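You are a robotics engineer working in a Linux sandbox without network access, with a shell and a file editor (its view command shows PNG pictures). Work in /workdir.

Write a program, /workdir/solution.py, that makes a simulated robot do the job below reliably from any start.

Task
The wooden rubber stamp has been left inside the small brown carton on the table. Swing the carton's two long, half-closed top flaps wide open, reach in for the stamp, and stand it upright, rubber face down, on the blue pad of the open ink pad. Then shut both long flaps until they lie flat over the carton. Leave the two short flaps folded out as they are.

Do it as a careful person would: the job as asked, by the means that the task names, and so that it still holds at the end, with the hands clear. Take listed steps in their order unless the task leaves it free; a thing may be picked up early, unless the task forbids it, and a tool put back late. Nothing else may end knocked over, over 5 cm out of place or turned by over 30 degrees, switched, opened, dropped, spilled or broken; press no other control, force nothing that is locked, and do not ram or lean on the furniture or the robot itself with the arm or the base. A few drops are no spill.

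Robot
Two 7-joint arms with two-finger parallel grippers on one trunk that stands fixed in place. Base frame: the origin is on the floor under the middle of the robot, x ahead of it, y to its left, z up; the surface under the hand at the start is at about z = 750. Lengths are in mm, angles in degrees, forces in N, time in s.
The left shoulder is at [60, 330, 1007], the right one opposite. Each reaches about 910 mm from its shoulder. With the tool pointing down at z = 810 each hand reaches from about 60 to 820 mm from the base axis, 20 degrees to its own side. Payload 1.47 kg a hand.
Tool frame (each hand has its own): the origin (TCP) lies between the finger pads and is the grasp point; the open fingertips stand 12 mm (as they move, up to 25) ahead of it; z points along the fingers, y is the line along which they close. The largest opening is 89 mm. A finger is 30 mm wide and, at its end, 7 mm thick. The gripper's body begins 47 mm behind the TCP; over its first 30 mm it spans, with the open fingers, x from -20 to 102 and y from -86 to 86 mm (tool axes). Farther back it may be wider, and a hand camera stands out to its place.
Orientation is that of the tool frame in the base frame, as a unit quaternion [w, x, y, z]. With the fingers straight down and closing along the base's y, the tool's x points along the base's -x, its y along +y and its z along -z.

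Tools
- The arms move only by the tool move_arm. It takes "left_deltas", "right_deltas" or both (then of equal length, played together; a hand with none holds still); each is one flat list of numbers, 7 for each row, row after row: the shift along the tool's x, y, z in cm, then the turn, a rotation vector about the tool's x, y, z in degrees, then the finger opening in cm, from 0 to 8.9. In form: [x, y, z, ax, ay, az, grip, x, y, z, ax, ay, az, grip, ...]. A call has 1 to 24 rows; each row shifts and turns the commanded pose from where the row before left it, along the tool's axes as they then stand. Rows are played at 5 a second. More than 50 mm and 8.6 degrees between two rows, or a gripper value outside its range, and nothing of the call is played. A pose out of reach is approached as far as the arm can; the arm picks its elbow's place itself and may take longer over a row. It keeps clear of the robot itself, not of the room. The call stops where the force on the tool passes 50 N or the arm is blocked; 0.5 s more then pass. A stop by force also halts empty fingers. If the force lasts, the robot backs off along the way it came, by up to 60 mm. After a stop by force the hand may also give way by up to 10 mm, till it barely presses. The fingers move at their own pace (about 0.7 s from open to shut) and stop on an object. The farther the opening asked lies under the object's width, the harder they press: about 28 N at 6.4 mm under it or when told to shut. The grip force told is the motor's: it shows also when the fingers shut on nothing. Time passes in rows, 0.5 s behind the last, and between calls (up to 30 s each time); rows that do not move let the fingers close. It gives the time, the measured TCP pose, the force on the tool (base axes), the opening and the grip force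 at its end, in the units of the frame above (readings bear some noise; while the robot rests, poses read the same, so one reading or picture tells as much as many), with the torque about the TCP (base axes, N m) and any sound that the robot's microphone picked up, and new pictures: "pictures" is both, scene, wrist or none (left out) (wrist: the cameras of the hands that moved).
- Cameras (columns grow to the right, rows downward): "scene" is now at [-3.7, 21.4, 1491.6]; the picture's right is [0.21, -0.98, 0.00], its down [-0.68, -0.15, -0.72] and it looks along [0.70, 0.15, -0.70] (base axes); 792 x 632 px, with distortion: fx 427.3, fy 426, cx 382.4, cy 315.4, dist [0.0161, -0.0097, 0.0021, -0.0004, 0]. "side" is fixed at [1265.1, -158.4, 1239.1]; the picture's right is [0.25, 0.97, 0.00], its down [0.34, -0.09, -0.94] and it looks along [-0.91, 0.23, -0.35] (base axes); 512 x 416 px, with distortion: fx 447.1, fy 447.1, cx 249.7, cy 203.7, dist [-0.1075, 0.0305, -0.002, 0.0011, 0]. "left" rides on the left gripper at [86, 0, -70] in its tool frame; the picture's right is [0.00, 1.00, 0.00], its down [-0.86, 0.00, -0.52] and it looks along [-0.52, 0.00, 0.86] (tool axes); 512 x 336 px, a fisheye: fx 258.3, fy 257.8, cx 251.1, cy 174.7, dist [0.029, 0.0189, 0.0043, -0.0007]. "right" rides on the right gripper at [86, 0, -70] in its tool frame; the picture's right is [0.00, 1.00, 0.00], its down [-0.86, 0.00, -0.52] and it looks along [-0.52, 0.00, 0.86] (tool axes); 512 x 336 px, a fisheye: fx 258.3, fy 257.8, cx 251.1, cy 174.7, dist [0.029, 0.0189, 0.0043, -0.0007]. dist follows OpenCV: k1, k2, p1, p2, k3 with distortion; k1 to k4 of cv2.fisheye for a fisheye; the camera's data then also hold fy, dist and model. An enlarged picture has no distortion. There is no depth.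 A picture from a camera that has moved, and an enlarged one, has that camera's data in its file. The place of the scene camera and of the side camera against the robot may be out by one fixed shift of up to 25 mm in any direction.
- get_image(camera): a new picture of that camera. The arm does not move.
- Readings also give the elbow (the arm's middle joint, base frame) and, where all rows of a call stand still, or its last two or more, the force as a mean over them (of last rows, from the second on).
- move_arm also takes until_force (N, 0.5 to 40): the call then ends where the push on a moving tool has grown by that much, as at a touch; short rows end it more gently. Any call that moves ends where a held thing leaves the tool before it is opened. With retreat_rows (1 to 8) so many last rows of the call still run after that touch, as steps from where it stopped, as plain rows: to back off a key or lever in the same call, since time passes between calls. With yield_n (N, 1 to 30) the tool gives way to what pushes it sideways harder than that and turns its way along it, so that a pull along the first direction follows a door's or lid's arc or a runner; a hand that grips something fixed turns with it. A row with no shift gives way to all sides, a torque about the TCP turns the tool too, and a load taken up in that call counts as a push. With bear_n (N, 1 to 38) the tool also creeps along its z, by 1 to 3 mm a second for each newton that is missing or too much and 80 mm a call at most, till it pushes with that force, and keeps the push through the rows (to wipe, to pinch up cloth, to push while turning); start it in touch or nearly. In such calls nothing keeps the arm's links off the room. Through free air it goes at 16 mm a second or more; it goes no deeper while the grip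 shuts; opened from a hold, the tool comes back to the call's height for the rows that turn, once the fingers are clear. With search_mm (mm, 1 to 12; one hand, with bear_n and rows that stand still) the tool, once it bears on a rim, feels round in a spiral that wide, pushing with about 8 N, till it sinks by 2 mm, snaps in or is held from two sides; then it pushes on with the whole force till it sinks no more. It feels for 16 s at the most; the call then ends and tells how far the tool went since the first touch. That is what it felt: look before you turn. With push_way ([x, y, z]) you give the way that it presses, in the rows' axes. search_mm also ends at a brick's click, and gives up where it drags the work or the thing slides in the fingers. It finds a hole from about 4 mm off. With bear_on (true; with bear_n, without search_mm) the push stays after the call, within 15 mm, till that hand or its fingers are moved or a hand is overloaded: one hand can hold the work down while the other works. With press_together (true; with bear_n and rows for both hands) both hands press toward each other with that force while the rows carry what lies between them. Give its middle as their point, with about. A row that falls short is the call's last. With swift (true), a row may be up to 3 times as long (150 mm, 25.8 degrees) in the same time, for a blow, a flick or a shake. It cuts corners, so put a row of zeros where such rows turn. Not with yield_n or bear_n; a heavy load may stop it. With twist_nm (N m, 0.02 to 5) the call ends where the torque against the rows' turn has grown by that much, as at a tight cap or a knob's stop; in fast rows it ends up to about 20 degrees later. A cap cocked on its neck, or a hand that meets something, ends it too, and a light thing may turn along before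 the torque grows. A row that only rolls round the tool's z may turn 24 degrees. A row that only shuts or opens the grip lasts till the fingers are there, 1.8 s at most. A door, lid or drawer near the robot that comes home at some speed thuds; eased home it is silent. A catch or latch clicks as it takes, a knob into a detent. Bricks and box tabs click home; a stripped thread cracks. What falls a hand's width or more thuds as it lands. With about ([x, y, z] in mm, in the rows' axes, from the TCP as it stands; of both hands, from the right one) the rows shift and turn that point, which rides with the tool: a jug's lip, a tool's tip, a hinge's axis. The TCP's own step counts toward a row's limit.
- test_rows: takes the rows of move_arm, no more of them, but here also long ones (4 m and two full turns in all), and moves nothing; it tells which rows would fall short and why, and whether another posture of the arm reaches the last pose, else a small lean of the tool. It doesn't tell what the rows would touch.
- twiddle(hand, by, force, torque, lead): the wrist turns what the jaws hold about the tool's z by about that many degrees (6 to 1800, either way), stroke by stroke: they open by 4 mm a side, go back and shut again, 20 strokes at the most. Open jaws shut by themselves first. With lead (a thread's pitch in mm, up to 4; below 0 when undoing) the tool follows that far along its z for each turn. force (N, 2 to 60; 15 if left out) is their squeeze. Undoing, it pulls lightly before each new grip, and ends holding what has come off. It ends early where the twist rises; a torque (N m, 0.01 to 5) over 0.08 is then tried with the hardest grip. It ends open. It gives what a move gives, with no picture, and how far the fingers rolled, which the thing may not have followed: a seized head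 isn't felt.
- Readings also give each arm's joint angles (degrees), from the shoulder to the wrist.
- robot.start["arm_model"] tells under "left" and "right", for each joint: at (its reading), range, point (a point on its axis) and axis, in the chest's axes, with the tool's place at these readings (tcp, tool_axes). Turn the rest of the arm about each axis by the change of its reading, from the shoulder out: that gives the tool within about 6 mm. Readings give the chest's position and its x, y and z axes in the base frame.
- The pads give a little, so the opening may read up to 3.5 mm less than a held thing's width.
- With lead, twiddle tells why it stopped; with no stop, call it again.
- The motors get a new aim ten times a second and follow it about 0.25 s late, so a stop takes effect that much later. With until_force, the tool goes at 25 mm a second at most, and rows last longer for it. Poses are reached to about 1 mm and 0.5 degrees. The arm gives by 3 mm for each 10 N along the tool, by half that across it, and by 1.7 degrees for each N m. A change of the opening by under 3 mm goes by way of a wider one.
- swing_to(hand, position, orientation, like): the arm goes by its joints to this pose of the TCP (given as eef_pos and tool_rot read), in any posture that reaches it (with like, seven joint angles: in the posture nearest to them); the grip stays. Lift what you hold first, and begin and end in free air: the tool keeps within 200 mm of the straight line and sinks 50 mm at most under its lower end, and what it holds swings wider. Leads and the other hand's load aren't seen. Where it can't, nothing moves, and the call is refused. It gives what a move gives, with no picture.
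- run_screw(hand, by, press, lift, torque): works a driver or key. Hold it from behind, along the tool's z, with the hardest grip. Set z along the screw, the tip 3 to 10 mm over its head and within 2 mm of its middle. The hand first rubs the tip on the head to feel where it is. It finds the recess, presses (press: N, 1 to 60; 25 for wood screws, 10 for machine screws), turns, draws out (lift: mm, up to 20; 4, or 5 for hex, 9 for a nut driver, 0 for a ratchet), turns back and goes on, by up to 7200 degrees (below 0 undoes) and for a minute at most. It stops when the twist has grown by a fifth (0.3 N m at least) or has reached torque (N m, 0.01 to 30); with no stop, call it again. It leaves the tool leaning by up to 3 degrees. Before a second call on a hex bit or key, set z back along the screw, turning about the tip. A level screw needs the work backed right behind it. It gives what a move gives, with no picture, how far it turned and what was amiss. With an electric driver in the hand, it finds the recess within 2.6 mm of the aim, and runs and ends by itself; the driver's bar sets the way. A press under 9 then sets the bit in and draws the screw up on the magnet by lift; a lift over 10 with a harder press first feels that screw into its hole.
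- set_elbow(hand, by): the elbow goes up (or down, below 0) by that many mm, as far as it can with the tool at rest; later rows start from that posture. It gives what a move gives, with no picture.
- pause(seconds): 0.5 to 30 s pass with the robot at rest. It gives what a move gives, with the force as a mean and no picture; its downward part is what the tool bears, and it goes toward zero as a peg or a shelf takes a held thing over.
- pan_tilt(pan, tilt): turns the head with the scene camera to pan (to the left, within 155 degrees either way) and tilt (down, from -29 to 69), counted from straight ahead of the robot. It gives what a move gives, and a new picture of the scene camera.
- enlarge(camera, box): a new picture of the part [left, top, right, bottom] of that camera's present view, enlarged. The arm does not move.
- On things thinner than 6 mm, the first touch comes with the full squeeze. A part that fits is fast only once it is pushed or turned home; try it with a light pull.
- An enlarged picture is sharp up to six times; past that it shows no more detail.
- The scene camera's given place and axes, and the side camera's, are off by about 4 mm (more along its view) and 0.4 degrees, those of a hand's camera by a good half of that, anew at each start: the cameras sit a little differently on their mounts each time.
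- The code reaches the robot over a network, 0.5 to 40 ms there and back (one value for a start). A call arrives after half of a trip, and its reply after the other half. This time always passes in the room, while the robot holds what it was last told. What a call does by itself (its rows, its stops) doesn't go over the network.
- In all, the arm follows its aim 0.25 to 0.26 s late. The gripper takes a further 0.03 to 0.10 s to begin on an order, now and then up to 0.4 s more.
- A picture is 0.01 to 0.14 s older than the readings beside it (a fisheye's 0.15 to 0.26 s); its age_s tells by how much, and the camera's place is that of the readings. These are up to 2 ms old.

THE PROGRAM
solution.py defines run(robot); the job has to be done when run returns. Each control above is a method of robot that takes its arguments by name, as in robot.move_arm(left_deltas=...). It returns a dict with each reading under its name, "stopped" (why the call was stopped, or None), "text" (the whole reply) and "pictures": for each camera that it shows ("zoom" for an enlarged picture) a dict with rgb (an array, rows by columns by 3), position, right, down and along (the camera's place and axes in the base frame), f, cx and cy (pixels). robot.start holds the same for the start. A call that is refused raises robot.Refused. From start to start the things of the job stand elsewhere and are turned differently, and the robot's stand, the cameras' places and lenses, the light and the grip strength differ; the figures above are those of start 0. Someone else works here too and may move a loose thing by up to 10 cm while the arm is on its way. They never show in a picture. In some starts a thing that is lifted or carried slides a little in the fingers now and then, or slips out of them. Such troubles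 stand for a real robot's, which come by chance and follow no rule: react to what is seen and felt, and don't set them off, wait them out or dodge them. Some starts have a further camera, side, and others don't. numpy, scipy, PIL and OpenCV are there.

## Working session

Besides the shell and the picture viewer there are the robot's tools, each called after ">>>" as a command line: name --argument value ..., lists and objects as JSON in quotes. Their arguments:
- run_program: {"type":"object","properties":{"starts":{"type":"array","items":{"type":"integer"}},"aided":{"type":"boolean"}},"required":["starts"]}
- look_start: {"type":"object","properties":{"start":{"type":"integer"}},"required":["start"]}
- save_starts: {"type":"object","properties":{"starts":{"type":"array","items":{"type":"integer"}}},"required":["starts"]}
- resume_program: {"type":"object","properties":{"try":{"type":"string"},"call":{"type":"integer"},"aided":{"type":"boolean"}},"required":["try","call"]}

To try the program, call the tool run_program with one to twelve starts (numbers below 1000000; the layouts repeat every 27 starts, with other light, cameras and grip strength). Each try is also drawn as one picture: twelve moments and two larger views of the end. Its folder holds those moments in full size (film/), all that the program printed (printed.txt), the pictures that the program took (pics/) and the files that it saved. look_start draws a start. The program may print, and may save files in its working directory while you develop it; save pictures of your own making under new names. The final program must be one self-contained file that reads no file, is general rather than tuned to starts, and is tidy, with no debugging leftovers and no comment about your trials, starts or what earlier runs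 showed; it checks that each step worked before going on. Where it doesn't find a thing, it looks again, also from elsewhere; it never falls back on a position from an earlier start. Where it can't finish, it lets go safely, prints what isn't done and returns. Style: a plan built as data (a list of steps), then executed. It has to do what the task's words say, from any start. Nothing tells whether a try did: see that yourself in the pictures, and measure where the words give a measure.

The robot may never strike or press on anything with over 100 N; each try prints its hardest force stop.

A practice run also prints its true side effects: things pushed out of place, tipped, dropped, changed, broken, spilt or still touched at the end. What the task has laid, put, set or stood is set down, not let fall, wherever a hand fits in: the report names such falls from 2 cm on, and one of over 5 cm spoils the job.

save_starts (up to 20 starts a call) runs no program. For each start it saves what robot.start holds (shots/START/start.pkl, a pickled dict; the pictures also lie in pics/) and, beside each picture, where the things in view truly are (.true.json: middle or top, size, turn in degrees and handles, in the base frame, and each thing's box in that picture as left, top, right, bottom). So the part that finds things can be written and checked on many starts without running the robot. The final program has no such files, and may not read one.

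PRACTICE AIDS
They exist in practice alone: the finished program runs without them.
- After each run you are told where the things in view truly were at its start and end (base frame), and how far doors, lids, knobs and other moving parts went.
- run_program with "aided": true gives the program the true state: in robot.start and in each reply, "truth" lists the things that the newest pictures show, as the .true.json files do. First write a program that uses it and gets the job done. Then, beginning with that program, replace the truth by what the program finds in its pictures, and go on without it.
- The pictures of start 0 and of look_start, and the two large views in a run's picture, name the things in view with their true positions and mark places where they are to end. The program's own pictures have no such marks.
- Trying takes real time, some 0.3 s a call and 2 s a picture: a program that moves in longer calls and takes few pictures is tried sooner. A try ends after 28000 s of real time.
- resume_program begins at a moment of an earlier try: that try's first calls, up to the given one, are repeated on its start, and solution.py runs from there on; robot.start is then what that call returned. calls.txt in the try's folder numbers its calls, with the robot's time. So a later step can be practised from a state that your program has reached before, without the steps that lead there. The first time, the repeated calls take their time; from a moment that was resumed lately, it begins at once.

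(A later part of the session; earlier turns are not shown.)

>>> run_program --starts '[1099,9,15,1,5,13,20,24]' --aided true

```text
start 1099: the program ran to its end; ended at 264 s after 153 calls; force stops 0; side effects: none; picture: runs/030_start1099/film.png
truly, at the start (base frame, mm): small carton front flap middle [650.0, -199.0, 911.0], turned to 42.0 degrees (shut 0.0, open 170.0); small carton back flap middle [650.0, -81.0, 911.0], turned to 42.0 degrees (shut 0.0, open 170.0); rubber stamp middle [650.0, -140.0, 790.0], turned -90.0 degrees; ink pad top [601.0, 321.0, 764.0], turned -151.0 degrees; small carton left flap middle [485.0, -140.0, 880.0], turned to 170.0 degrees (shut 0.0, open 170.0); top blue notebook cover middle [456.0, 413.0, 912.0], turned to -0.0 degrees (shut 0.0, open 178.0); notebook middle [456.0, 411.0, 909.0], turned -86.0 degrees; notebook middle [453.0, 407.0, 903.0], turned -87.0 degrees; notebook middle [448.0, 405.0, 896.0], turned -86.0 degrees; wire nippers middle [420.0, 185.0, 754.0], turned -94.0 degrees; notebook middle [451.0, 400.0, 890.0], turned -86.0 degrees; notebook middle [451.0, 398.0, 883.0], turned -85.0 degrees; blue nipper grip middle [453.0, 180.0, 754.0], turned to 22.0 degrees (shut 22.0, open 0.0); notebook middle [452.0, 395.0, 877.0], turned -85.0 degrees; notebook middle [453.0, 394.0, 870.0], turned -86.0 degrees
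truly, at the end (base frame, mm): small carton front flap middle [650.0, -185.0, 882.0], turned to -0.0 degrees (shut 0.0, open 170.0); small carton back flap middle [650.0, -93.0, 882.0], turned to -0.0 degrees (shut 0.0, open 170.0); rubber stamp middle [608.0, 321.0, 800.0], turned 31.0 degrees; ink pad top [601.0, 321.0, 764.0], turned -151.0 degrees; top blue notebook cover middle [456.0, 413.0, 912.0], turned to -0.0 degrees (shut 0.0, open 178.0); notebook middle [456.0, 411.0, 909.0], turned -86.0 degrees; notebook middle [453.0, 407.0, 903.0], turned -87.0 degrees; notebook middle [448.0, 405.0, 896.0], turned -86.0 degrees; notebook middle [451.0, 400.0, 890.0], turned -86.0 degrees; notebook middle [451.0, 398.0, 883.0], turned -85.0 degrees; notebook middle [452.0, 395.0, 877.0], turned -85.0 degrees; notebook middle [453.0, 394.0, 870.0], turned -86.0 degrees; notebook middle [450.0, 390.0, 864.0], turned -86.0 degrees; notebook middle [453.0, 389.0, 857.0], turned -85.0 degrees; notebook middle [450.0, 384.0, 851.0], turned -85.0 degrees; notebook middle [451.0, 384.0, 844.0], turned -86.0 degrees
truly, parts that move: small carton front flap turns from 0 (shut) to 170 (open) degrees: 42 at the start, -0 to 166.1 on the way, -0 at the end; small carton back flap turns from 0 (shut) to 170 (open) degrees: 42 at the start, -0 to 166.3 on the way, -0 at the end; small carton left flap turns from 0 (shut) to 170 (open) degrees: 170 at the start, 170 to 170 on the way, 170 at the end; top blue notebook cover turns from 0 (shut) to 178 (open) degrees: -0 at the start, -0 to -0 on the way, -0 at the end; blue nipper grip turns from 22 (shut) to 0 (open) degrees: 22 at the start, 22 to 22 on the way, 22 at the end; small carton right flap turns from 0 (shut) to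 170 (open) degrees: 170 at the start, 170 to 170 on the way, 170 at the end; red nipper grip turns from 22 (shut) to 0 (open) degrees: 22 at the start, 22 to 22 on the way, 22 at the end; top pink notebook cover turns from 0 (shut) to 178 (open) degrees: -0 at the start, -0 to -0 on the way, -0 at the end
Done.

start 9: the program ran to its end; ended at 989 s after 391 calls; force stops 0; side effects: none; picture: runs/030_start9/film.png
truly, at the start (base frame, mm): small carton front flap middle [600.0, -99.0, 911.0], turned to 42.0 degrees (shut 0.0, open 170.0); small carton back flap middle [600.0, 19.0, 911.0], turned to 42.0 degrees (shut 0.0, open 170.0); rubber stamp middle [600.0, -40.0, 790.0], turned -90.0 degrees; ink pad top [742.0, 135.0, 764.0], turned 62.0 degrees; small carton left flap middle [435.0, -40.0, 880.0], turned to 170.0 degrees (shut 0.0, open 170.0); small carton middle [600.0, -40.0, 815.0], turned 0.0 degrees; wire nippers middle [370.0, 285.0, 754.0], turned -94.0 degrees; blue nipper grip middle [404.0, 280.0, 754.0], turned to 22.0 degrees (shut 22.0, open 0.0); top blue notebook cover middle [406.0, 513.0, 912.0], turned to -0.0 degrees (shut 0.0, open 178.0); notebook middle [406.0, 511.0, 909.0], turned -86.0 degrees; notebook middle [403.0, 507.0, 903.0], turned -87.0 degrees; notebook middle [398.0, 505.0, 896.0], turned -86.0 degrees; notebook middle [401.0, 500.0, 890.0], turned -86.0 degrees; notebook middle [401.0, 498.0, 883.0], turned -85.0 degrees; notebook middle [402.0, 495.0, 877.0], turned -85.0 degrees; notebook middle [403.0, 494.0, 870.0], turned -86.0 degrees
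truly, at the end (base frame, mm): small carton front flap middle [599.0, -84.0, 882.0], turned to -0.0 degrees (shut 0.0, open 170.0); small carton back flap middle [599.0, 8.0, 882.0], turned to -0.0 degrees (shut 0.0, open 170.0); rubber stamp middle [732.0, 123.0, 800.0], turned -123.0 degrees; ink pad top [738.0, 129.0, 764.0], turned 63.0 degrees; small carton right flap middle [764.0, -38.0, 880.0], turned to 170.0 degrees (shut 0.0, open 170.0); small carton left flap middle [434.0, -38.0, 880.0], turned to 170.0 degrees (shut 0.0, open 170.0); ink pad middle [706.0, 145.0, 758.0], turned 63.0 degrees; small carton middle [599.0, -38.0, 815.0], turned 0.0 degrees; wire nippers middle [657.0, -305.0, 754.0], turned 180.0 degrees; red nipper grip middle [654.0, -339.0, 754.0], turned to 22.0 degrees (shut 22.0, open 0.0); duster middle [768.0, 403.0, 754.0]; top pink notebook cover middle [675.0, -439.0, 783.0], turned to -0.0 degrees (shut 0.0, open 178.0); notebook middle [665.0, -441.0, 780.0], turned -90.0 degrees; notebook middle [666.0, -443.0, 773.0], turned -89.0 degrees; notebook middle [666.0, -442.0, 766.0], turned -90.0 degrees; scrap tub middle [1040.0, 100.0, 779.0], turned -90.0 degrees
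truly, parts that move: small carton front flap turns from 0 (shut) to 170 (open) degrees: 42 at the start, -0 to 165.9 on the way, -0 at the end; small carton back flap turns from 0 (shut) to 170 (open) degrees: 42 at the start, -0 to 165.8 on the way, -0 at the end; small carton left flap turns from 0 (shut) to 170 (open) degrees: 170 at the start, 170 to 170 on the way, 170 at the end; blue nipper grip turns from 22 (shut) to 0 (open) degrees: 22 at the start, 22 to 22 on the way, 22 at the end; top blue notebook cover turns from 0 (shut) to 178 (open) degrees: -0 at the start, -0 to -0 on the way, -0 at the end; small carton right flap turns from 0 (shut) to 170 (open) degrees: 170 at the start, 170 to 170 on the way, 170 at the end; red nipper grip turns from 22 (shut) to 0 (open) degrees: 22 at the start, 22 to 22 on the way, 22 at the end; top pink notebook cover turns from 0 (shut) to 178 (open) degrees: -0 at the start, -0 to -0 on the way, -0 at the end
stand the stamp on the ink pad: injected drop
stand the stamp on the ink pad: the stamp has slipped out
stand the stamp on the ink pad: stopped in row 17 (left hand): the held thing left the tool; the commanded pose is now the measured one
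stand the stamp on the ink pad: stopped in row 7 (left hand): the force on the tool changed by as much as was asked; the commanded pose now lies on the row's line, as far along as the tool got
stand the stamp on the ink pad: stopped in row 7 (left hand): the force on the tool changed by as much as was asked; the commanded pose now lies on the row's line, as far along as the tool got
stand the stamp on the ink pad: the stamp has slipped out
stand the stamp on the ink pad: the stamp has slipped out
stand the stamp on the ink pad: the stamp has slipped out
stand the stamp on the ink pad: the stamp has slipped out
stand the stamp on the ink pad: the stamp has slipped out
Done.

start 15: the program ran to its end; ended at 324 s after 176 calls; force stops 0; side effects: none; picture: runs/030_start15/film.png
truly, at the start (base frame, mm): small carton front flap middle [650.0, -149.0, 911.0], turned to 42.0 degrees (shut 0.0, open 170.0); small carton back flap middle [650.0, -31.0, 911.0], turned to 42.0 degrees (shut 0.0, open 170.0); rubber stamp middle [650.0, -90.0, 790.0], turned -90.0 degrees; ink pad top [633.0, 96.0, 764.0], turned -85.0 degrees; small carton left flap middle [485.0, -90.0, 880.0], turned to 170.0 degrees (shut 0.0, open 170.0); wire nippers middle [420.0, 235.0, 754.0], turned -94.0 degrees; small carton middle [650.0, -90.0, 815.0], turned 0.0 degrees; blue nipper grip middle [454.0, 230.0, 754.0], turned to 22.0 degrees (shut 22.0, open 0.0); wire offcut middle [388.0, 295.0, 754.0], turned -80.0 degrees; notebook middle [453.0, 457.0, 903.0], turned -87.0 degrees; notebook middle [456.0, 461.0, 909.0], turned -86.0 degrees; top blue notebook cover middle [456.0, 463.0, 912.0], turned to -0.0 degrees (shut 0.0, open 178.0); notebook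 middle [451.0, 450.0, 890.0], turned -86.0 degrees; notebook middle [448.0, 455.0, 896.0], turned -86.0 degrees; wire offcut middle [390.0, 322.0, 754.0], turned -70.0 degrees; notebook middle [451.0, 448.0, 883.0], turned -85.0 degrees
truly, at the end (base frame, mm): small carton front flap middle [651.0, -135.0, 882.0], turned to -0.0 degrees (shut 0.0, open 170.0); small carton back flap middle [651.0, -43.0, 882.0], turned to -0.0 degrees (shut 0.0, open 170.0); rubber stamp middle [629.0, 97.0, 800.0], turned 95.0 degrees; ink pad top [633.0, 96.0, 764.0], turned -85.0 degrees; small carton left flap middle [486.0, -89.0, 880.0], turned to 170.0 degrees (shut 0.0, open 170.0); ink pad middle [669.0, 100.0, 758.0], turned -85.0 degrees; small carton middle [651.0, -89.0, 815.0], turned 0.0 degrees; blue nipper grip middle [454.0, 230.0, 754.0], turned to 22.0 degrees (shut 22.0, open 0.0); small carton right flap middle [816.0, -90.0, 880.0], turned to 170.0 degrees (shut 0.0, open 170.0); wire nippers middle [420.0, 235.0, 754.0], turned -94.0 degrees; wire nippers middle [707.0, -355.0, 754.0], turned 180.0 degrees; notebook middle [456.0, 461.0, 909.0], turned -86.0 degrees; notebook middle [451.0, 450.0, 890.0], turned -86.0 degrees; notebook middle [453.0, 457.0, 903.0], turned -87.0 degrees; top blue notebook cover middle [456.0, 463.0, 912.0], turned to -0.0 degrees (shut 0.0, open 178.0); notebook middle [452.0, 445.0, 877.0], turned -85.0 degrees
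truly, parts that move: small carton front flap turns from 0 (shut) to 170 (open) degrees: 42 at the start, -0 to 165.6 on the way, -0 at the end; small carton back flap turns from 0 (shut) to 170 (open) degrees: 42 at the start, -0 to 166 on the way, -0 at the end; small carton left flap turns from 0 (shut) to 170 (open) degrees: 170 at the start, 170 to 170 on the way, 170 at the end; blue nipper grip turns from 22 (shut) to 0 (open) degrees: 22 at the start, 22 to 22 on the way, 22 at the end; top blue notebook cover turns from 0 (shut) to 178 (open) degrees: -0 at the start, -0 to -0 on the way, -0 at the end; small carton right flap turns from 0 (shut) to 170 (open) degrees: 170 at the start, 170 to 170 on the way, 170 at the end; red nipper grip turns from 22 (shut) to 0 (open) degrees: 22 at the start, 22 to 22 on the way, 22 at the end; top pink notebook cover turns from 0 (shut) to 178 (open) degrees: -0 at the start, -0 to -0 on the way, -0 at the end
Done.

start 1: the program ran to its end; ended at 279 s after 166 calls; force stops 0; side effects: none; picture: runs/030_start1/film.png
truly, at the start (base frame, mm): small carton front flap middle [600.0, -99.0, 911.0], turned to 42.0 degrees (shut 0.0, open 170.0); small carton back flap middle [600.0, 19.0, 911.0], turned to 42.0 degrees (shut 0.0, open 170.0); rubber stamp middle [600.0, -40.0, 790.0], turned -90.0 degrees; ink pad top [680.0, 250.0, 764.0], turned -118.0 degrees; small carton left flap middle [435.0, -40.0, 880.0], turned to 170.0 degrees (shut 0.0, open 170.0); wire nippers middle [370.0, 285.0, 754.0], turned -94.0 degrees; blue nipper grip middle [404.0, 280.0, 754.0], turned to 22.0 degrees (shut 22.0, open 0.0); small carton middle [600.0, -40.0, 815.0], turned 0.0 degrees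; notebook middle [403.0, 507.0, 903.0], turned -87.0 degrees; notebook middle [406.0, 511.0, 909.0], turned -86.0 degrees; top blue notebook cover middle [406.0, 513.0, 912.0], turned to -0.0 degrees (shut 0.0, open 178.0); notebook middle [401.0, 500.0, 890.0], turned -86.0 degrees; notebook middle [398.0, 505.0, 896.0], turned -86.0 degrees; notebook middle [401.0, 498.0, 883.0], turned -85.0 degrees; notebook middle [402.0, 495.0, 877.0], turned -85.0 degrees; notebook middle [403.0, 494.0, 870.0], turned -86.0 degrees
truly, at the end (base frame, mm): small carton front flap middle [599.0, -84.0, 882.0], turned to -0.0 degrees (shut 0.0, open 170.0); small carton back flap middle [600.0, 8.0, 882.0], turned to -0.0 degrees (shut 0.0, open 170.0); rubber stamp middle [679.0, 249.0, 800.0], turned -119.0 degrees; ink pad top [681.0, 250.0, 764.0], turned -118.0 degrees; small carton left flap middle [435.0, -38.0, 880.0], turned to 170.0 degrees (shut 0.0, open 170.0); ink pad middle [712.0, 233.0, 758.0], turned -118.0 degrees; small carton middle [600.0, -38.0, 815.0], turned 0.0 degrees; duster middle [768.0, 403.0, 754.0]; small carton right flap middle [764.0, -39.0, 880.0], turned to 170.0 degrees (shut 0.0, open 170.0); wire nippers middle [657.0, -305.0, 754.0], turned 180.0 degrees; notebook middle [406.0, 511.0, 909.0], turned -86.0 degrees; top blue notebook cover middle [406.0, 513.0, 912.0], turned to -0.0 degrees (shut 0.0, open 178.0); notebook middle [403.0, 507.0, 903.0], turned -87.0 degrees; blue nipper grip middle [404.0, 280.0, 754.0], turned to 22.0 degrees (shut 22.0, open 0.0); notebook middle [401.0, 500.0, 890.0], turned -86.0 degrees; notebook middle [402.0, 495.0, 877.0], turned -85.0 degrees
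truly, parts that move: small carton front flap turns from 0 (shut) to 170 (open) degrees: 42 at the start, -0 to 165.9 on the way, -0 at the end; small carton back flap turns from 0 (shut) to 170 (open) degrees: 42 at the start, -0 to 166.4 on the way, -0 at the end; small carton left flap turns from 0 (shut) to 170 (open) degrees: 170 at the start, 170 to 170 on the way, 170 at the end; blue nipper grip turns from 22 (shut) to 0 (open) degrees: 22 at the start, 22 to 22 on the way, 22 at the end; top blue notebook cover turns from 0 (shut) to 178 (open) degrees: -0 at the start, -0 to -0 on the way, -0 at the end; small carton right flap turns from 0 (shut) to 170 (open) degrees: 170 at the start, 170 to 170 on the way, 170 at the end; red nipper grip turns from 22 (shut) to 0 (open) degrees: 22 at the start, 22 to 22 on the way, 22 at the end; top pink notebook cover turns from 0 (shut) to 178 (open) degrees: -0 at the start, -0 to -0 on the way, -0 at the end
stand the stamp on the ink pad: injected drop
Done.

start 5: the program ran to its end; ended at 1325 s after 757 calls; force stops 0; side effects: none; picture: runs/030_start5/film.png
truly, at the start (base frame, mm): small carton front flap middle [650.0, -99.0, 911.0], turned to 42.0 degrees (shut 0.0, open 170.0); small carton back flap middle [650.0, 19.0, 911.0], turned to 42.0 degrees (shut 0.0, open 170.0); rubber stamp middle [650.0, -40.0, 790.0], turned -90.0 degrees; ink pad top [612.0, 367.0, 764.0], turned -38.0 degrees; small carton left flap middle [485.0, -40.0, 880.0], turned to 170.0 degrees (shut 0.0, open 170.0); wire nippers middle [420.0, 285.0, 754.0], turned -94.0 degrees; blue nipper grip middle [454.0, 280.0, 754.0], turned to 22.0 degrees (shut 22.0, open 0.0); notebook middle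 [451.0, 500.0, 890.0], turned -86.0 degrees; notebook middle [453.0, 507.0, 903.0], turned -87.0 degrees; notebook middle [448.0, 505.0, 896.0], turned -86.0 degrees; notebook middle [456.0, 511.0, 909.0], turned -86.0 degrees; top blue notebook cover middle [456.0, 513.0, 912.0], turned to -0.0 degrees (shut 0.0, open 178.0); notebook middle [451.0, 498.0, 883.0], turned -85.0 degrees; notebook middle [452.0, 495.0, 877.0], turned -85.0 degrees; notebook middle [453.0, 494.0, 870.0], turned -86.0 degrees; notebook middle [451.0, 490.0, 864.0], turned -86.0 degrees
truly, at the end (base frame, mm): small carton front flap middle [650.0, -86.0, 882.0], turned to -0.0 degrees (shut 0.0, open 170.0); small carton back flap middle [650.0, 6.0, 882.0], turned to -0.0 degrees (shut 0.0, open 170.0); rubber stamp middle [612.0, 371.0, 800.0], turned 139.0 degrees; ink pad top [613.0, 367.0, 764.0], turned -38.0 degrees; top blue notebook cover middle [456.0, 513.0, 912.0], turned to -0.0 degrees (shut 0.0, open 178.0); notebook middle [456.0, 511.0, 909.0], turned -86.0 degrees; notebook middle [453.0, 507.0, 903.0], turned -87.0 degrees; notebook middle [448.0, 505.0, 896.0], turned -86.0 degrees; notebook middle [451.0, 500.0, 890.0], turned -86.0 degrees; notebook middle [451.0, 498.0, 883.0], turned -85.0 degrees; notebook middle [452.0, 495.0, 877.0], turned -85.0 degrees; notebook middle [453.0, 494.0, 870.0], turned -86.0 degrees; notebook middle [451.0, 490.0, 864.0], turned -86.0 degrees; notebook middle [453.0, 489.0, 857.0], turned -85.0 degrees; notebook middle [450.0, 484.0, 851.0], turned -85.0 degrees; notebook middle [451.0, 484.0, 844.0], turned -86.0 degrees
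truly, parts that move: small carton front flap turns from 0 (shut) to 170 (open) degrees: 42 at the start, -0 to 165.8 on the way, -0 at the end; small carton back flap turns from 0 (shut) to 170 (open) degrees: 42 at the start, -0 to 166.9 on the way, -0 at the end; small carton left flap turns from 0 (shut) to 170 (open) degrees: 170 at the start, 170 to 170 on the way, 170 at the end; blue nipper grip turns from 22 (shut) to 0 (open) degrees: 22 at the start, 22 to 22 on the way, 22 at the end; top blue notebook cover turns from 0 (shut) to 178 (open) degrees: -0 at the start, -0 to -0 on the way, -0 at the end; small carton right flap turns from 0 (shut) to 170 (open) degrees: 170 at the start, 170 to 170 on the way, 170 at the end; red nipper grip turns from 22 (shut) to 0 (open) degrees: 22 at the start, 22 to 22 on the way, 22 at the end; top pink notebook cover turns from 0 (shut) to 178 (open) degrees: -0 at the start, -0 to -0 on the way, -0 at the end
stand the stamp on the ink pad: injected drop
stand the stamp on the ink pad: the stamp isn't seen
stand the stamp on the ink pad: the stamp isn't seen
Done.

start 13: the program ran to its end; ended at 514 s after 270 calls; force stops 0; side effects: none; picture: runs/030_start13/film.png
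truly, at the start (base frame, mm): small carton front flap middle [650.0, -149.0, 911.0], turned to 42.0 degrees (shut 0.0, open 170.0); small carton back flap middle [650.0, -31.0, 911.0], turned to 42.0 degrees (shut 0.0, open 170.0); rubber stamp middle [650.0, -90.0, 790.0], turned -90.0 degrees; ink pad top [662.0, 301.0, 764.0], turned 91.0 degrees; small carton left flap middle [485.0, -90.0, 880.0], turned to 170.0 degrees (shut 0.0, open 170.0); wire nippers middle [420.0, 235.0, 754.0], turned -94.0 degrees; blue nipper grip middle [454.0, 230.0, 754.0], turned to 22.0 degrees (shut 22.0, open 0.0); top blue notebook cover middle [456.0, 463.0, 912.0], turned to -0.0 degrees (shut 0.0, open 178.0); notebook middle [456.0, 461.0, 909.0], turned -86.0 degrees; notebook middle [453.0, 457.0, 903.0], turned -87.0 degrees; notebook middle [448.0, 455.0, 896.0], turned -86.0 degrees; notebook middle [451.0, 450.0, 890.0], turned -86.0 degrees; notebook middle [451.0, 448.0, 883.0], turned -85.0 degrees
truly, at the end (base frame, mm): small carton front flap middle [650.0, -136.0, 882.0], turned to -0.0 degrees (shut 0.0, open 170.0); small carton back flap middle [650.0, -44.0, 882.0], turned to -0.0 degrees (shut 0.0, open 170.0); rubber stamp middle [662.0, 305.0, 800.0], turned 94.0 degrees; ink pad top [662.0, 300.0, 764.0], turned 91.0 degrees; top blue notebook cover middle [456.0, 463.0, 912.0], turned to -0.0 degrees (shut 0.0, open 178.0); notebook middle [456.0, 461.0, 909.0], turned -86.0 degrees; notebook middle [453.0, 457.0, 903.0], turned -87.0 degrees; small carton left flap middle [486.0, -90.0, 880.0], turned to 170.0 degrees (shut 0.0, open 170.0); notebook middle [451.0, 450.0, 890.0], turned -86.0 degrees; notebook middle [448.0, 455.0, 896.0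], turned -86.0 degrees; notebook middle [451.0, 448.0, 883.0], turned -85.0 degrees; notebook middle [452.0, 445.0, 877.0], turned -85.0 degrees; notebook middle [453.0, 444.0, 870.0], turned -86.0 degrees; notebook middle [451.0, 440.0, 864.0], turned -86.0 degrees; notebook middle [453.0, 439.0, 857.0], turned -85.0 degrees; ink pad middle [626.0, 300.0, 758.0], turned 91.0 degrees
truly, parts that move: small carton front flap turns from 0 (shut) to 170 (open) degrees: 42 at the start, -0 to 166.3 on the way, -0 at the end; small carton back flap turns from 0 (shut) to 170 (open) degrees: 42 at the start, -0 to 166.7 on the way, -0 at the end; small carton left flap turns from 0 (shut) to 170 (open) degrees: 170 at the start, 170 to 170 on the way, 170 at the end; blue nipper grip turns from 22 (shut) to 0 (open) degrees: 22 at the start, 22 to 22 on the way, 22 at the end; top blue notebook cover turns from 0 (shut) to 178 (open) degrees: -0 at the start, -0 to -0 on the way, -0 at the end; small carton right flap turns from 0 (shut) to 170 (open) degrees: 170 at the start, 170 to 170 on the way, 170 at the end; red nipper grip turns from 22 (shut) to 0 (open) degrees: 22 at the start, 22 to 22 on the way, 22 at the end; top pink notebook cover turns from 0 (shut) to 178 (open) degrees: -0 at the start, -0 to -0 on the way, -0 at the end
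stand the stamp on the ink pad: injected drop
stand the stamp on the ink pad: the stamp has slipped out
stand the stamp on the ink pad: the ink pad isn't seen where it was
Done.

start 20: the program ran to its end; ended at 404 s after 199 calls; force stops 0; side effects: none; picture: runs/030_start20/film.png
truly, at the start (base frame, mm): small carton front flap middle [600.0, -199.0, 911.0], turned to 42.0 degrees (shut 0.0, open 170.0); small carton back flap middle [600.0, -81.0, 911.0], turned to 42.0 degrees (shut 0.0, open 170.0); rubber stamp middle [600.0, -140.0, 790.0], turned -90.0 degrees; ink pad top [773.0, 171.0, 764.0], turned 150.0 degrees; small carton left flap middle [435.0, -140.0, 880.0], turned to 170.0 degrees (shut 0.0, open 170.0); wire nippers middle [370.0, 185.0, 754.0], turned -94.0 degrees; blue nipper grip middle [403.0, 180.0, 754.0], turned to 22.0 degrees (shut 22.0, open 0.0); notebook middle [403.0, 407.0, 903.0], turned -87.0 degrees; notebook middle [406.0, 411.0, 909.0], turned -86.0 degrees; top blue notebook cover middle [406.0, 413.0, 912.0], turned to -0.0 degrees (shut 0.0, open 178.0); notebook middle [401.0, 400.0, 890.0], turned -86.0 degrees; notebook middle [398.0, 405.0, 896.0], turned -86.0 degrees; notebook middle [401.0, 398.0, 883.0], turned -85.0 degrees; notebook middle [402.0, 395.0, 877.0], turned -85.0 degrees; notebook middle [403.0, 394.0, 870.0], turned -86.0 degrees; notebook middle [400.0, 390.0, 864.0], turned -86.0 degrees
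truly, at the end (base frame, mm): small carton front flap middle [599.0, -185.0, 882.0], turned to -0.0 degrees (shut 0.0, open 170.0); small carton back flap middle [600.0, -93.0, 882.0], turned to -0.0 degrees (shut 0.0, open 170.0); rubber stamp middle [775.0, 171.0, 800.0], turned 131.0 degrees; ink pad top [774.0, 171.0, 764.0], turned 150.0 degrees; small carton left flap middle [435.0, -138.0, 880.0], turned to 170.0 degrees (shut 0.0, open 170.0); ink pad middle [755.0, 140.0, 758.0], turned 150.0 degrees; duster middle [768.0, 303.0, 754.0]; small carton middle [600.0, -139.0, 815.0], turned 0.0 degrees; small carton right flap middle [764.0, -140.0, 880.0], turned to 170.0 degrees (shut 0.0, open 170.0); notebook middle [674.0, 523.0, 948.0], turned -93.0 degrees; top purple notebook cover middle [674.0, 525.0, 951.0], turned to -0.0 degrees (shut 0.0, open 178.0); notebook middle [675.0, 524.0, 935.0], turned -91.0 degrees; wire nippers middle [657.0, -405.0, 754.0], turned 180.0 degrees; notebook middle [677.0, 523.0, 922.0], turned -93.0 degrees; notebook middle [673.0, 520.0, 909.0], turned -91.0 degrees; notebook middle [674.0, 533.0, 942.0], turned 87.0 degrees
truly, parts that move: small carton front flap turns from 0 (shut) to 170 (open) degrees: 42 at the start, -0 to 166.4 on the way, -0 at the end; small carton back flap turns from 0 (shut) to 170 (open) degrees: 42 at the start, -0 to 166.5 on the way, -0 at the end; small carton left flap turns from 0 (shut) to 170 (open) degrees: 170 at the start, 170 to 170 on the way, 170 at the end; blue nipper grip turns from 22 (shut) to 0 (open) degrees: 22 at the start, 22 to 22 on the way, 22 at the end; top blue notebook cover turns from 0 (shut) to 178 (open) degrees: -0 at the start, -0 to -0 on the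 way, -0 at the end; small carton right flap turns from 0 (shut) to 170 (open) degrees: 170 at the start, 170 to 170 on the way, 170 at the end; red nipper grip turns from 22 (shut) to 0 (open) degrees: 22 at the start, 22 to 22 on the way, 22 at the end; top pink notebook cover turns from 0 (shut) to 178 (open) degrees: -0 at the start, -0 to -0 on the way, -0 at the end
stand the stamp on the ink pad: injected drop
Done.

start 24: the program ran to its end; ended at 390 s after 202 calls; force stops 0; side effects: none; picture: runs/030_start24/film.png
truly, at the start (base frame, mm): small carton front flap middle [600.0, -199.0, 911.0], turned to 42.0 degrees (shut 0.0, open 170.0); small carton back flap middle [600.0, -81.0, 911.0], turned to 42.0 degrees (shut 0.0, open 170.0); rubber stamp middle [600.0, -140.0, 790.0], turned -90.0 degrees; ink pad top [484.0, 165.0, 764.0], turned -99.0 degrees; small carton left flap middle [435.0, -140.0, 880.0], turned to 170.0 degrees (shut 0.0, open 170.0); top blue notebook cover middle [406.0, 413.0, 912.0], turned to -0.0 degrees (shut 0.0, open 178.0); notebook middle [406.0, 411.0, 909.0], turned -86.0 degrees; notebook middle [403.0, 407.0, 903.0], turned -87.0 degrees; notebook middle [398.0, 405.0, 896.0], turned -86.0 degrees; notebook middle [401.0, 400.0, 890.0], turned -86.0 degrees; wire nippers middle [370.0, 185.0, 754.0], turned -94.0 degrees; blue nipper grip middle [404.0, 180.0, 754.0], turned to 22.0 degrees (shut 22.0, open 0.0); notebook middle [401.0, 398.0, 883.0], turned -85.0 degrees; notebook middle [402.0, 395.0, 877.0], turned -85.0 degrees; notebook middle [403.0, 394.0, 870.0], turned -86.0 degrees; notebook middle [401.0, 390.0, 864.0], turned -86.0 degrees
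truly, at the end (base frame, mm): small carton front flap middle [599.0, -185.0, 882.0], turned to -0.0 degrees (shut 0.0, open 170.0); small carton back flap middle [599.0, -93.0, 882.0], turned to -0.0 degrees (shut 0.0, open 170.0); rubber stamp middle [484.0, 162.0, 800.0], turned 78.0 degrees; ink pad top [484.0, 165.0, 764.0], turned -99.0 degrees; small carton left flap middle [434.0, -139.0, 880.0], turned to 170.0 degrees (shut 0.0, open 170.0); ink pad middle [519.0, 160.0, 758.0], turned -99.0 degrees; notebook middle [406.0, 411.0, 909.0], turned -86.0 degrees; top blue notebook cover middle [406.0, 413.0, 912.0], turned to -0.0 degrees (shut 0.0, open 178.0); notebook middle [403.0, 407.0, 903.0], turned -87.0 degrees; notebook middle [401.0, 400.0, 890.0], turned -86.0 degrees; notebook middle [398.0, 405.0, 896.0], turned -86.0 degrees; notebook middle [401.0, 398.0, 883.0], turned -85.0 degrees; notebook middle [402.0, 395.0, 877.0], turned -85.0 degrees; notebook middle [403.0, 394.0, 870.0], turned -86.0 degrees; notebook middle [401.0, 390.0, 864.0], turned -86.0 degrees; blue nipper grip middle [404.0, 180.0, 754.0], turned to 22.0 degrees (shut 22.0, open 0.0)
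truly, parts that move: small carton front flap turns from 0 (shut) to 170 (open) degrees: 42 at the start, -0 to 165.4 on the way, -0 at the end; small carton back flap turns from 0 (shut) to 170 (open) degrees: 42 at the start, -0 to 166.4 on the way, -0 at the end; small carton left flap turns from 0 (shut) to 170 (open) degrees: 170 at the start, 170 to 170 on the way, 170 at the end; top blue notebook cover turns from 0 (shut) to 178 (open) degrees: -0 at the start, -0 to -0 on the way, -0 at the end; blue nipper grip turns from 22 (shut) to 0 (open) degrees: 22 at the start, 22 to 22 on the way, 22 at the end; small carton right flap turns from 0 (shut) to 170 (open) degrees: 170 at the start, 170 to 170 on the way, 170 at the end; red nipper grip turns from 22 (shut) to 0 (open) degrees: 22 at the start, 22 to 22 on the way, 22 at the end; top pink notebook cover turns from 0 (shut) to 178 (open) degrees: -0 at the start, -0 to -0 on the way, -0 at the end
stand the stamp on the ink pad: injected drop
Done.
```

```bash
cd /workdir; export OMP_NUM_THREADS=1 OPENBLAS_NUM_THREADS=1; grep -n "FAULTS" runs/030_start*/log.txt; sed -n '/INJECT/,/== shut/p' runs/030_start9/log.txt | grep -v "^  [0-9]* [0-9]*s \(enlar\|get_i\)" | sed -E 's/ J \[[^]]*\] e[0-9]+//; s/stopped in row/stop/; s/the force on the tool changed.*asked; the commanded pose now li[a-z ,.]*/FORCE/' | cut -c1-150 | head -150
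```

```text
runs/030_start1/log.txt:1:FAULTS 1 29284 {'drop': [(0, 0)]}
runs/030_start1099/log.txt:1:FAULTS 1099 29416 {}
runs/030_start13/log.txt:1:FAULTS 13 29987 {'drop': [(1.0, 0)]}
runs/030_start15/log.txt:1:FAULTS 15 28841 {}
runs/030_start20/log.txt:1:FAULTS 20 28149 {'drop': [(0.0, 25)]}
runs/030_start24/log.txt:1:FAULTS 24 28657 {'drop': [(0.8, 20)]}
runs/030_start5/log.txt:1:FAULTS 5 29408 {'drop': [(0.7, 0)]}
runs/030_start9/log.txt:1:FAULTS 9 29987 {'drop': [(1.0, 0)]}
INJECT drop at [556 267 994] h44 t29
>> stand the stamp on the ink pad: injected drop
  75 141s move_ l [559 270 961] h0 t18 w0.0 F0.5 
  76 143s move_ l [559 270 961] h0 t18 w88.8 F0.4 
  find_stamp 11 err [-2.2  1.2 -1. ] [ 1. -2.  0.] q0.40 1.8s
  fit_pad 12 err [-6.2 -1.2  0. ] [ 0.   0.  -0.5]  0.3s
  79 176s move_ l [514 268 873] h-55 t18 w88.8 F0.6 
  80 178s move_ l [514 268 873] h-55 t18 w47.6 F1.7 
  track_stamp 13 err [-2.6  3.2 -1. ] [ 1. -2.  0.]  0.6s
  82 184s move_ l [476 318 804] h-55 t18 w47.6 F1.5 
  track_stamp 14 err [-2.8  2.3 -1. ] [ 1.  -2.5  0. ]  0.4s
  84 187s move_ l [449 361 782] h-55 t18 w47.6 F0.8  knob[ 6.5  2.1 15.1] ax[ 90.  30. -31.] tilt 89
  85 189s move_ l [449 361 782] h-55 t18 w30.5 F0.6  knob[ 6.2  0.7 15.3] ax[ 90.  25. -36.] tilt 89
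  86 192s move_ l [514 269 874] h-55 t18 w0.0 F0.5 stop 11 (left hand): the held thing left the tool; the commanded pose is now the
>> stand the stamp on the ink pad: the stamp has slipped out
  88 194s move_ l [516 268 960] h-29 t18 w0.0 F0.8 
  89 196s move_ l [516 268 960] h-30 t18 w88.8 F0.6 
  find_stamp 15 err [-0.2  2.9 -1. ] [ 1.   0.3 -0. ] q0.41 2.4s
  fit_pad 16 err [-3.7  4.6  0. ] [ 0.   0.  -0.1]  0.4s
  92 228s move_ l [510 270 935] h-40 t18 w88.8 F0.7 
  93 230s move_ l [510 270 935] h-40 t18 w48.6 F1.5 
  track_stamp 17 err [-0.3  3.4 -1. ] [ 1.   0.3 -0. ]  0.5s
  95 235s move_ l [510 272 830] h-40 t18 w48.6 F1.1 
  track_stamp 18 err [ 0.1  3.1 -1. ] [ 1.   0.3 -0. ]  0.3s
  97 238s move_ l [511 273 784] h-41 t18 w48.6 F0.4  knob[ 6.6  3.5 16.8] ax[ 92.  25. -32.] tilt 89
  98 240s move_ l [511 273 784] h-41 t18 w30.3 F0.9  knob[ 6.  -0.2 17.8] ax[ 92.  18. -35.] tilt 89
  99 242s move_ l [511 270 935] h-40 t19 w30.3 F0.4  knob[ 6.4 -0.  17.5] ax[ 93.  21. -31.] tilt 89
  101 246s move_ l [547 282 956] h-110 t59 w0.1 F1.5 stop 17 (left hand): the held thing left the tool; the commanded pose is now the heard: thud
>> stand the stamp on the ink pad: stop 17 (left hand): the held thing left the tool; the commanded pose is now the measured one
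  103 250s move_ l [550 280 962] h-29 t19 w0.1 F0.7 
  104 251s move_ l [550 280 962] h-29 t19 w88.8 F0.4 
  find_stamp 19 err [-64.8 229.8   0.8] [23.   0.4 -1.8] q0.19 1.9s
  107 256s move_ l [ 511  283 1076] h0 t31 w88.8 F1.4 
  find_stamp 20 err [ 17.7 113.3 -35. ] [-15.3 109.8  -0.7] q0.15 1.9s
  110 260s move_ l [503 300 954] h0 t18 w88.8 F1.1 
  find_stamp 21 err [-53.8 241.6   0.8] [ 2.8 -0.9  6.3] q0.19 1.8s
  113 264s move_ l [ 468  298 1073] h0 t31 w88.8 F0.6 
  find_stamp 22 err [-45.7  13.9 -35. ] [ -8.1 110.6   4.2] q0.20 1.8s
  116 267s move_ r [ 520 -195 1096] h2 t32 w88.7 F1.4 
  118 269s move_ l [ 524  116 1095] h-2 t32 w88.8 F0.9 
  fit_carton 23 err (array([-0.3,  0.8, -0. ,  0.2,  2.1]), array([600. , -39. ,   0. , 165.8, 165.9]))  1.7s
  122 273s move_ l [ 503  300 1097] h0 t30 w88.8 F1.0 
  124 275s move_ r [ 502 -302 1095] h0 t30 w88.7 F0.6 
  128 277s move_ l [ 413  213 1018] h0 t19 w88.8 F0.6 
  find_stamp 24 err [-240.5 -121.2    0.8] [   8.3 -134.3   40.8] q0.18 2.6s
  131 282s move_ l [442 212 954] h0 t6 w88.8 F0.9 
  find_stamp 25 err [-260.6  -55.9    0.8] [13.9 -0.2  1.9] q0.20 2.1s
  134 286s move_ l [606 155 959] h29 t18 w88.8 F1.2 
  find_stamp 26 err [-2.   0.7  0.8] [ 2.1 -1.   6.6] q0.41 3.7s
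  fit_pad 27 err [ 0.2 -1.6  0. ] [ 0.   0.  -0.5]  0.3s
  136 296s move_ l [606 155 959] h29 t18 w0.0 F1.1 
  138 301s move_ l [570 209 917] h-74 t55 w0.0 F0.6 
  139 302s move_ r [ 502 -301 1094] h0 t31 w0.0 F1.4 
  141 306s move_ r [ 569 -284  914] h75 t54 w0.0 F0.7 
  fit_carton 28 err (array([ 0.9,  2.1, -0.2,  0.2,  2.1]), array([600. , -39. ,   0. , 165.8, 165.9]))  1.4s
  144 311s move_ l [586 152 876] h-74 t54 w0.0 F0.9 
  145 319s move_ l [583  49 972] h-75 t55 w0.0 F0.9 
  146 320s move_ l [ 571  106 1012] h-75 t55 w0.0 F0.7 
  148 324s move_ l [ 523  119 1098] h-2 t32 w0.0 F0.6 
  149 325s move_ l [ 524  119 1098] h-2 t32 w88.8 F0.6 
  150 328s move_ r [ 422 -104 1181] h74 t55 w0.0 F1.3 
  151 330s swing r [ 497 -300 1108] h0 t30 w0.0 F1.4 
  153 332s move_ r [ 522 -193 1097] h2 t32 w0.0 F1.4 
  154 333s move_ r [ 522 -192 1096] h2 t32 w88.8 F0.9 
  fit_carton 29 err (array([-1.6,  0.4, -0. ,  0.6, -0.3]), array([599. , -38. ,   0. ,  69.4,  68.3]))  2.0s
  158 337s move_ l [556 164 959] h0 t31 w88.8 F0.8 
  find_stamp 30 err [-3.2  1.   0.8] [ 2.3 -1.   6.5] q0.45 2.3s
  fit_pad 31 err [-4.8  1.4  0. ] [ 0.   0.  -0.3]  0.3s
  160 370s move_ l [ 498  299 1111] h0 t31 w88.8 F1.7 
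  161 371s swing l [ 497  300 1108] h0 t30 w88.8 F0.5 
  163 374s move_ l [607 146 932] h-44 t4 w88.8 F0.8 
  164 375s move_ l [607 146 932] h-44 t4 w47.7 F1.1 
  track_stamp 32 err [-3.7  2.1  0.8] [ 2.6 -1.   6.4]  0.4s
  166 381s move_ l [606 147 827] h-44 t5 w47.7 F0.6 
  track_stamp 33 err [-2.9  1.6  0.8] [ 2.5 -1.   6.4]  0.6s
  168 384s move_ l [607 146 784] h-44 t4 w47.7 F0.7 stop 7 (left hand): the force on the tool changed by as much as was asked; the c knob[ 2.9  0.7 19
  169 386s move_ l [606 146 932] h-44 t4 w47.7 F0.5 
>> stand the stamp on the ink pad: stop 7 (left hand): FORCE's line, as far along as the tool got
  171 389s move_ l [596 167 964] h-29 t18 w47.7 F0.2 
  172 390s move_ l [596 167 964] h-29 t18 w88.9 F0.8 
  find_stamp 34 err [-4.1  0.8  0.8] [ 3.7 -0.9  5.9] q0.36 2.3s
  fit_pad 35 err [-2.4  1.7  0. ] [ 0.  0. -1.]  0.3s
  175 422s move_ l [608 147 931] h-43 t5 w88.9 F0.6 
  176 423s move_ l [608 147 931] h-43 t5 w47.7 F0.7 
  track_stamp 36 err [-3.5  1.7  0.8] [ 2.7 -1.   6.3]  0.4s
  178 429s move_ l [605 147 827] h-43 t5 w47.7 F0.8 
  track_stamp 37 err [-3.3  1.4  0.8] [ 2.6 -1.   6.4]  0.5s
  180 432s move_ l [606 147 784] h-43 t5 w47.7 F1.4 stop 7 (left hand): the force on the tool changed by as much as was asked; the c knob[ 3.8  0.2 19
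  181 434s move_ l [606 147 932] h-42 t4 w47.7 F0.5 
>> stand the stamp on the ink pad: stop 7 (left hand): FORCE's line, as far along as the tool got
  183 436s move_ l [595 166 964] h-29 t19 w47.7 F1.1 
  184 438s move_ l [596 166 964] h-29 t19 w88.8 F1.5 
  find_stamp 38 err [-0.5  2.7  0.8] [-0.7 -1.2  7.7] q0.34 3.3s
  187 443s move_ l [562 186 960] h-29 t30 w88.8 F0.9 
  find_stamp 39 err [-2.8  1.8  0.8] [ 1.9 -1.   6.7] q0.48 1.6s
  fit_pad 40 err [-4.1  2.6  0. ] [ 0.   0.  -0.5]  0.3s
  190 475s move_ l [607 146 932] h-44 t4 w88.8 F0.5 
  191 476s move_ l [607 146 932] h-44 t4 w48.3 F0.9 
  track_stamp 41 err [-3.2  1.8  0.8] [ 2.4 -1.   6.5]  0.4s
  193 482s move_ l [605 148 826] h-45 t5 w48.3 F0.4 
  track_stamp 42 err [-2.9  1.5  0.8] [ 2.4 -1.   6.5]  0.6s
  195 485s move_ l [607 146 784] h-44 t4 w48.3 F3.6  knob[ 2.5  0.3 19.1] ax[90. 29. 31.] tilt 111
  196 486s move_ l [608 146 786] h-44 t4 w29.9 F4.9  knob[ 2.   0.2 20.5] ax[92. 25. 31.] tilt 111
  MOVED ink padT [743.0, 134.0, 764.0] [739.0, 129.0, 764.0] 63.0 None since 195
  197 488s move_ l [607 146 886] h-44 t5 w0.4 F1.9 stop 7 (left hand): the held thing left the tool; the commanded pose is now the 
>> stand the stamp on the ink pad: the stamp has slipped out
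  199 490s move_ l [609 145 955] h-29 t18 w0.4 F0.9 
  200 492s move_ l [609 145 955] h-30 t18 w88.7 F0.3 
  find_stamp 43 err [-5.4  0.8  1.1] [ 5.4 -1.   5.7] q0.35 3.0s
  fit_pad 44 err [-2.6  1.1  0. ] [ 0.   0.  -0.7]  0.3s
  203 497s move_ l [708 152 950] h-29 t30 w88.7 F0.9 
  fit_pad 45 err [-0.2  1.   0. ] [ 0.   0.  -0.8]  0.3s
  206 529s move_ l [606 150 933] h-47 t8 w88.7 F0.4 
  207 531s move_ l [606 150 933] h-47 t8 w48.1 F0.5 
  track_stamp 46 err [-2.7  1.3  1.1] [ 2.5 -1.2  6.8]  0.5s
  209 536s move_ l [607 150 825] h-47 t8 w48.1 F0.7 
  track_stamp 47 err [-2.3  0.3  1.1] [ 3.2 -1.2  6.5]  0.6s
  211 540s move_ l [608 148 783] h-48 t7 w48.1 F0.9  knob[ 1.   1.3 18.6] ax[87.  9. 48.] tilt 111
  212 541s move_ l [608 148 784] h-48 t7 w30.8 F0.8  knob[ 0.9 -0.2 18.8] ax[88.  2. 48.] tilt 111
  213 543s move_ l [607 151 931] h-48 t7 w30.8 F0.7  knob[ 0.8 -0.5 18.6] ax[88.  2. 48.] tilt 111
  215 547s move_ l [556 296 935] h47 t7 w30.8 F0.5  knob[ 0.7  0.  18.6] ax[88.  4. 48.] tilt 111
  216 552s move_ l [556 295 834] h47 t7 w30.8 F0.5  knob[ 1.3 -0.  18.1] ax[88.  4. 48.] tilt 111
  fit_held_stamp 48 err [-1.2 -2.  -1.6] [ 0.7 -1.1 -1.9]  1.7s
  218 556s move_ l [556 295 801] h46 t7 w30.8 F1.4  knob[ 1.  -0.8 18.3] ax[88. -0. 47.] tilt 111
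  219 558s move_ l [557 297 783] h45 t7 w30.8 F1.1 stop 8 (left hand): the force on the tool changed by as much as was asked; the c knob[ 0.7 -0.5 18.
  220 559s move_ l [557 297 783] h45 t7 w52.6 F0.2  knob[ 1.4  0.2 18.8] ax[88.  6. 47.] tilt 111
  221 562s move_ l [556 295 938] h47 t7 w52.6 F0.8 
  223 564s move_ l [543 281 965] h0 t19 w52.6 F0.6 
  224 566s move_ l [543 281 965] h0 t19 w89.0 F0.8 
  find_stamp 49 err [-1.3 -0.9  1.5] [ 0.3 -1.9  6.1] q0.39 1.8s
  fit_pad 50 err None  0.4s
  227 571s move_ l [700 128 948] h0 t30 w89.0 F0.1 
  fit_pad 51 err [-0.3  0.2  0. ] [ 0.   0.  -0.8]  0.3s
  230 604s move_ l [561 302 933] h44 t41 w89.0 F0.5 
  231 606s move_ l [561 302 933] h44 t41 w48.5 F0.8 
  track_stamp 52 err [-1.1 -3.7  1.5] [ 1.6 -1.8  5.6]  0.6s
  233 611s move_ l [562 299 826] h44 t41 w48.2 F1.1 
  track_stamp 53 err [-0.9 -4.1  1.5] [ 2.  -1.8  5.4]  0.4s
  235 614s move_ l [558 298 784] h37 t42 w48.2 F1.3  knob[14.2  0.7 12.1] ax[ 93.   0. -38.] tilt 111
  236 616s move_ l [558 298 784] h37 t42 w31.0 F0.2  knob[13.7  0.1 12.7] ax[ 93.  -3. -36.] tilt 111
  237 618s move_ l [562 302 898] h43 t42 w0.3 F1.3 stop 8 (left hand): the held thing left the tool; the commanded pose is now the 
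>> stand the stamp on the ink pad: the stamp has slipped out
  239 621s move_ l [564 302 960] h0 t19 w0.3 F1.3 
  240 623s move_ l [565 302 960] h0 t19 w88.7 F1.3 
  find_stamp 54 err [-3.9  1.6  1.5] [-3.3 -1.7 -4.9] q0.39 1.7s
  fit_pad 55 err None  0.3s
  243 628s move_ l [699 127 950] h0 t30 w88.7 F0.6 
  fit_pad 56 err [-0.8  0.4  0. ] [ 0.   0.  -0.8]  0.3s
  246 663s move_ l [604 345 932] h-136 t21 w88.7 F1.4 
  247 664s move_ l [604 345 932] h-136 t21 w47.6 F0.9 
```

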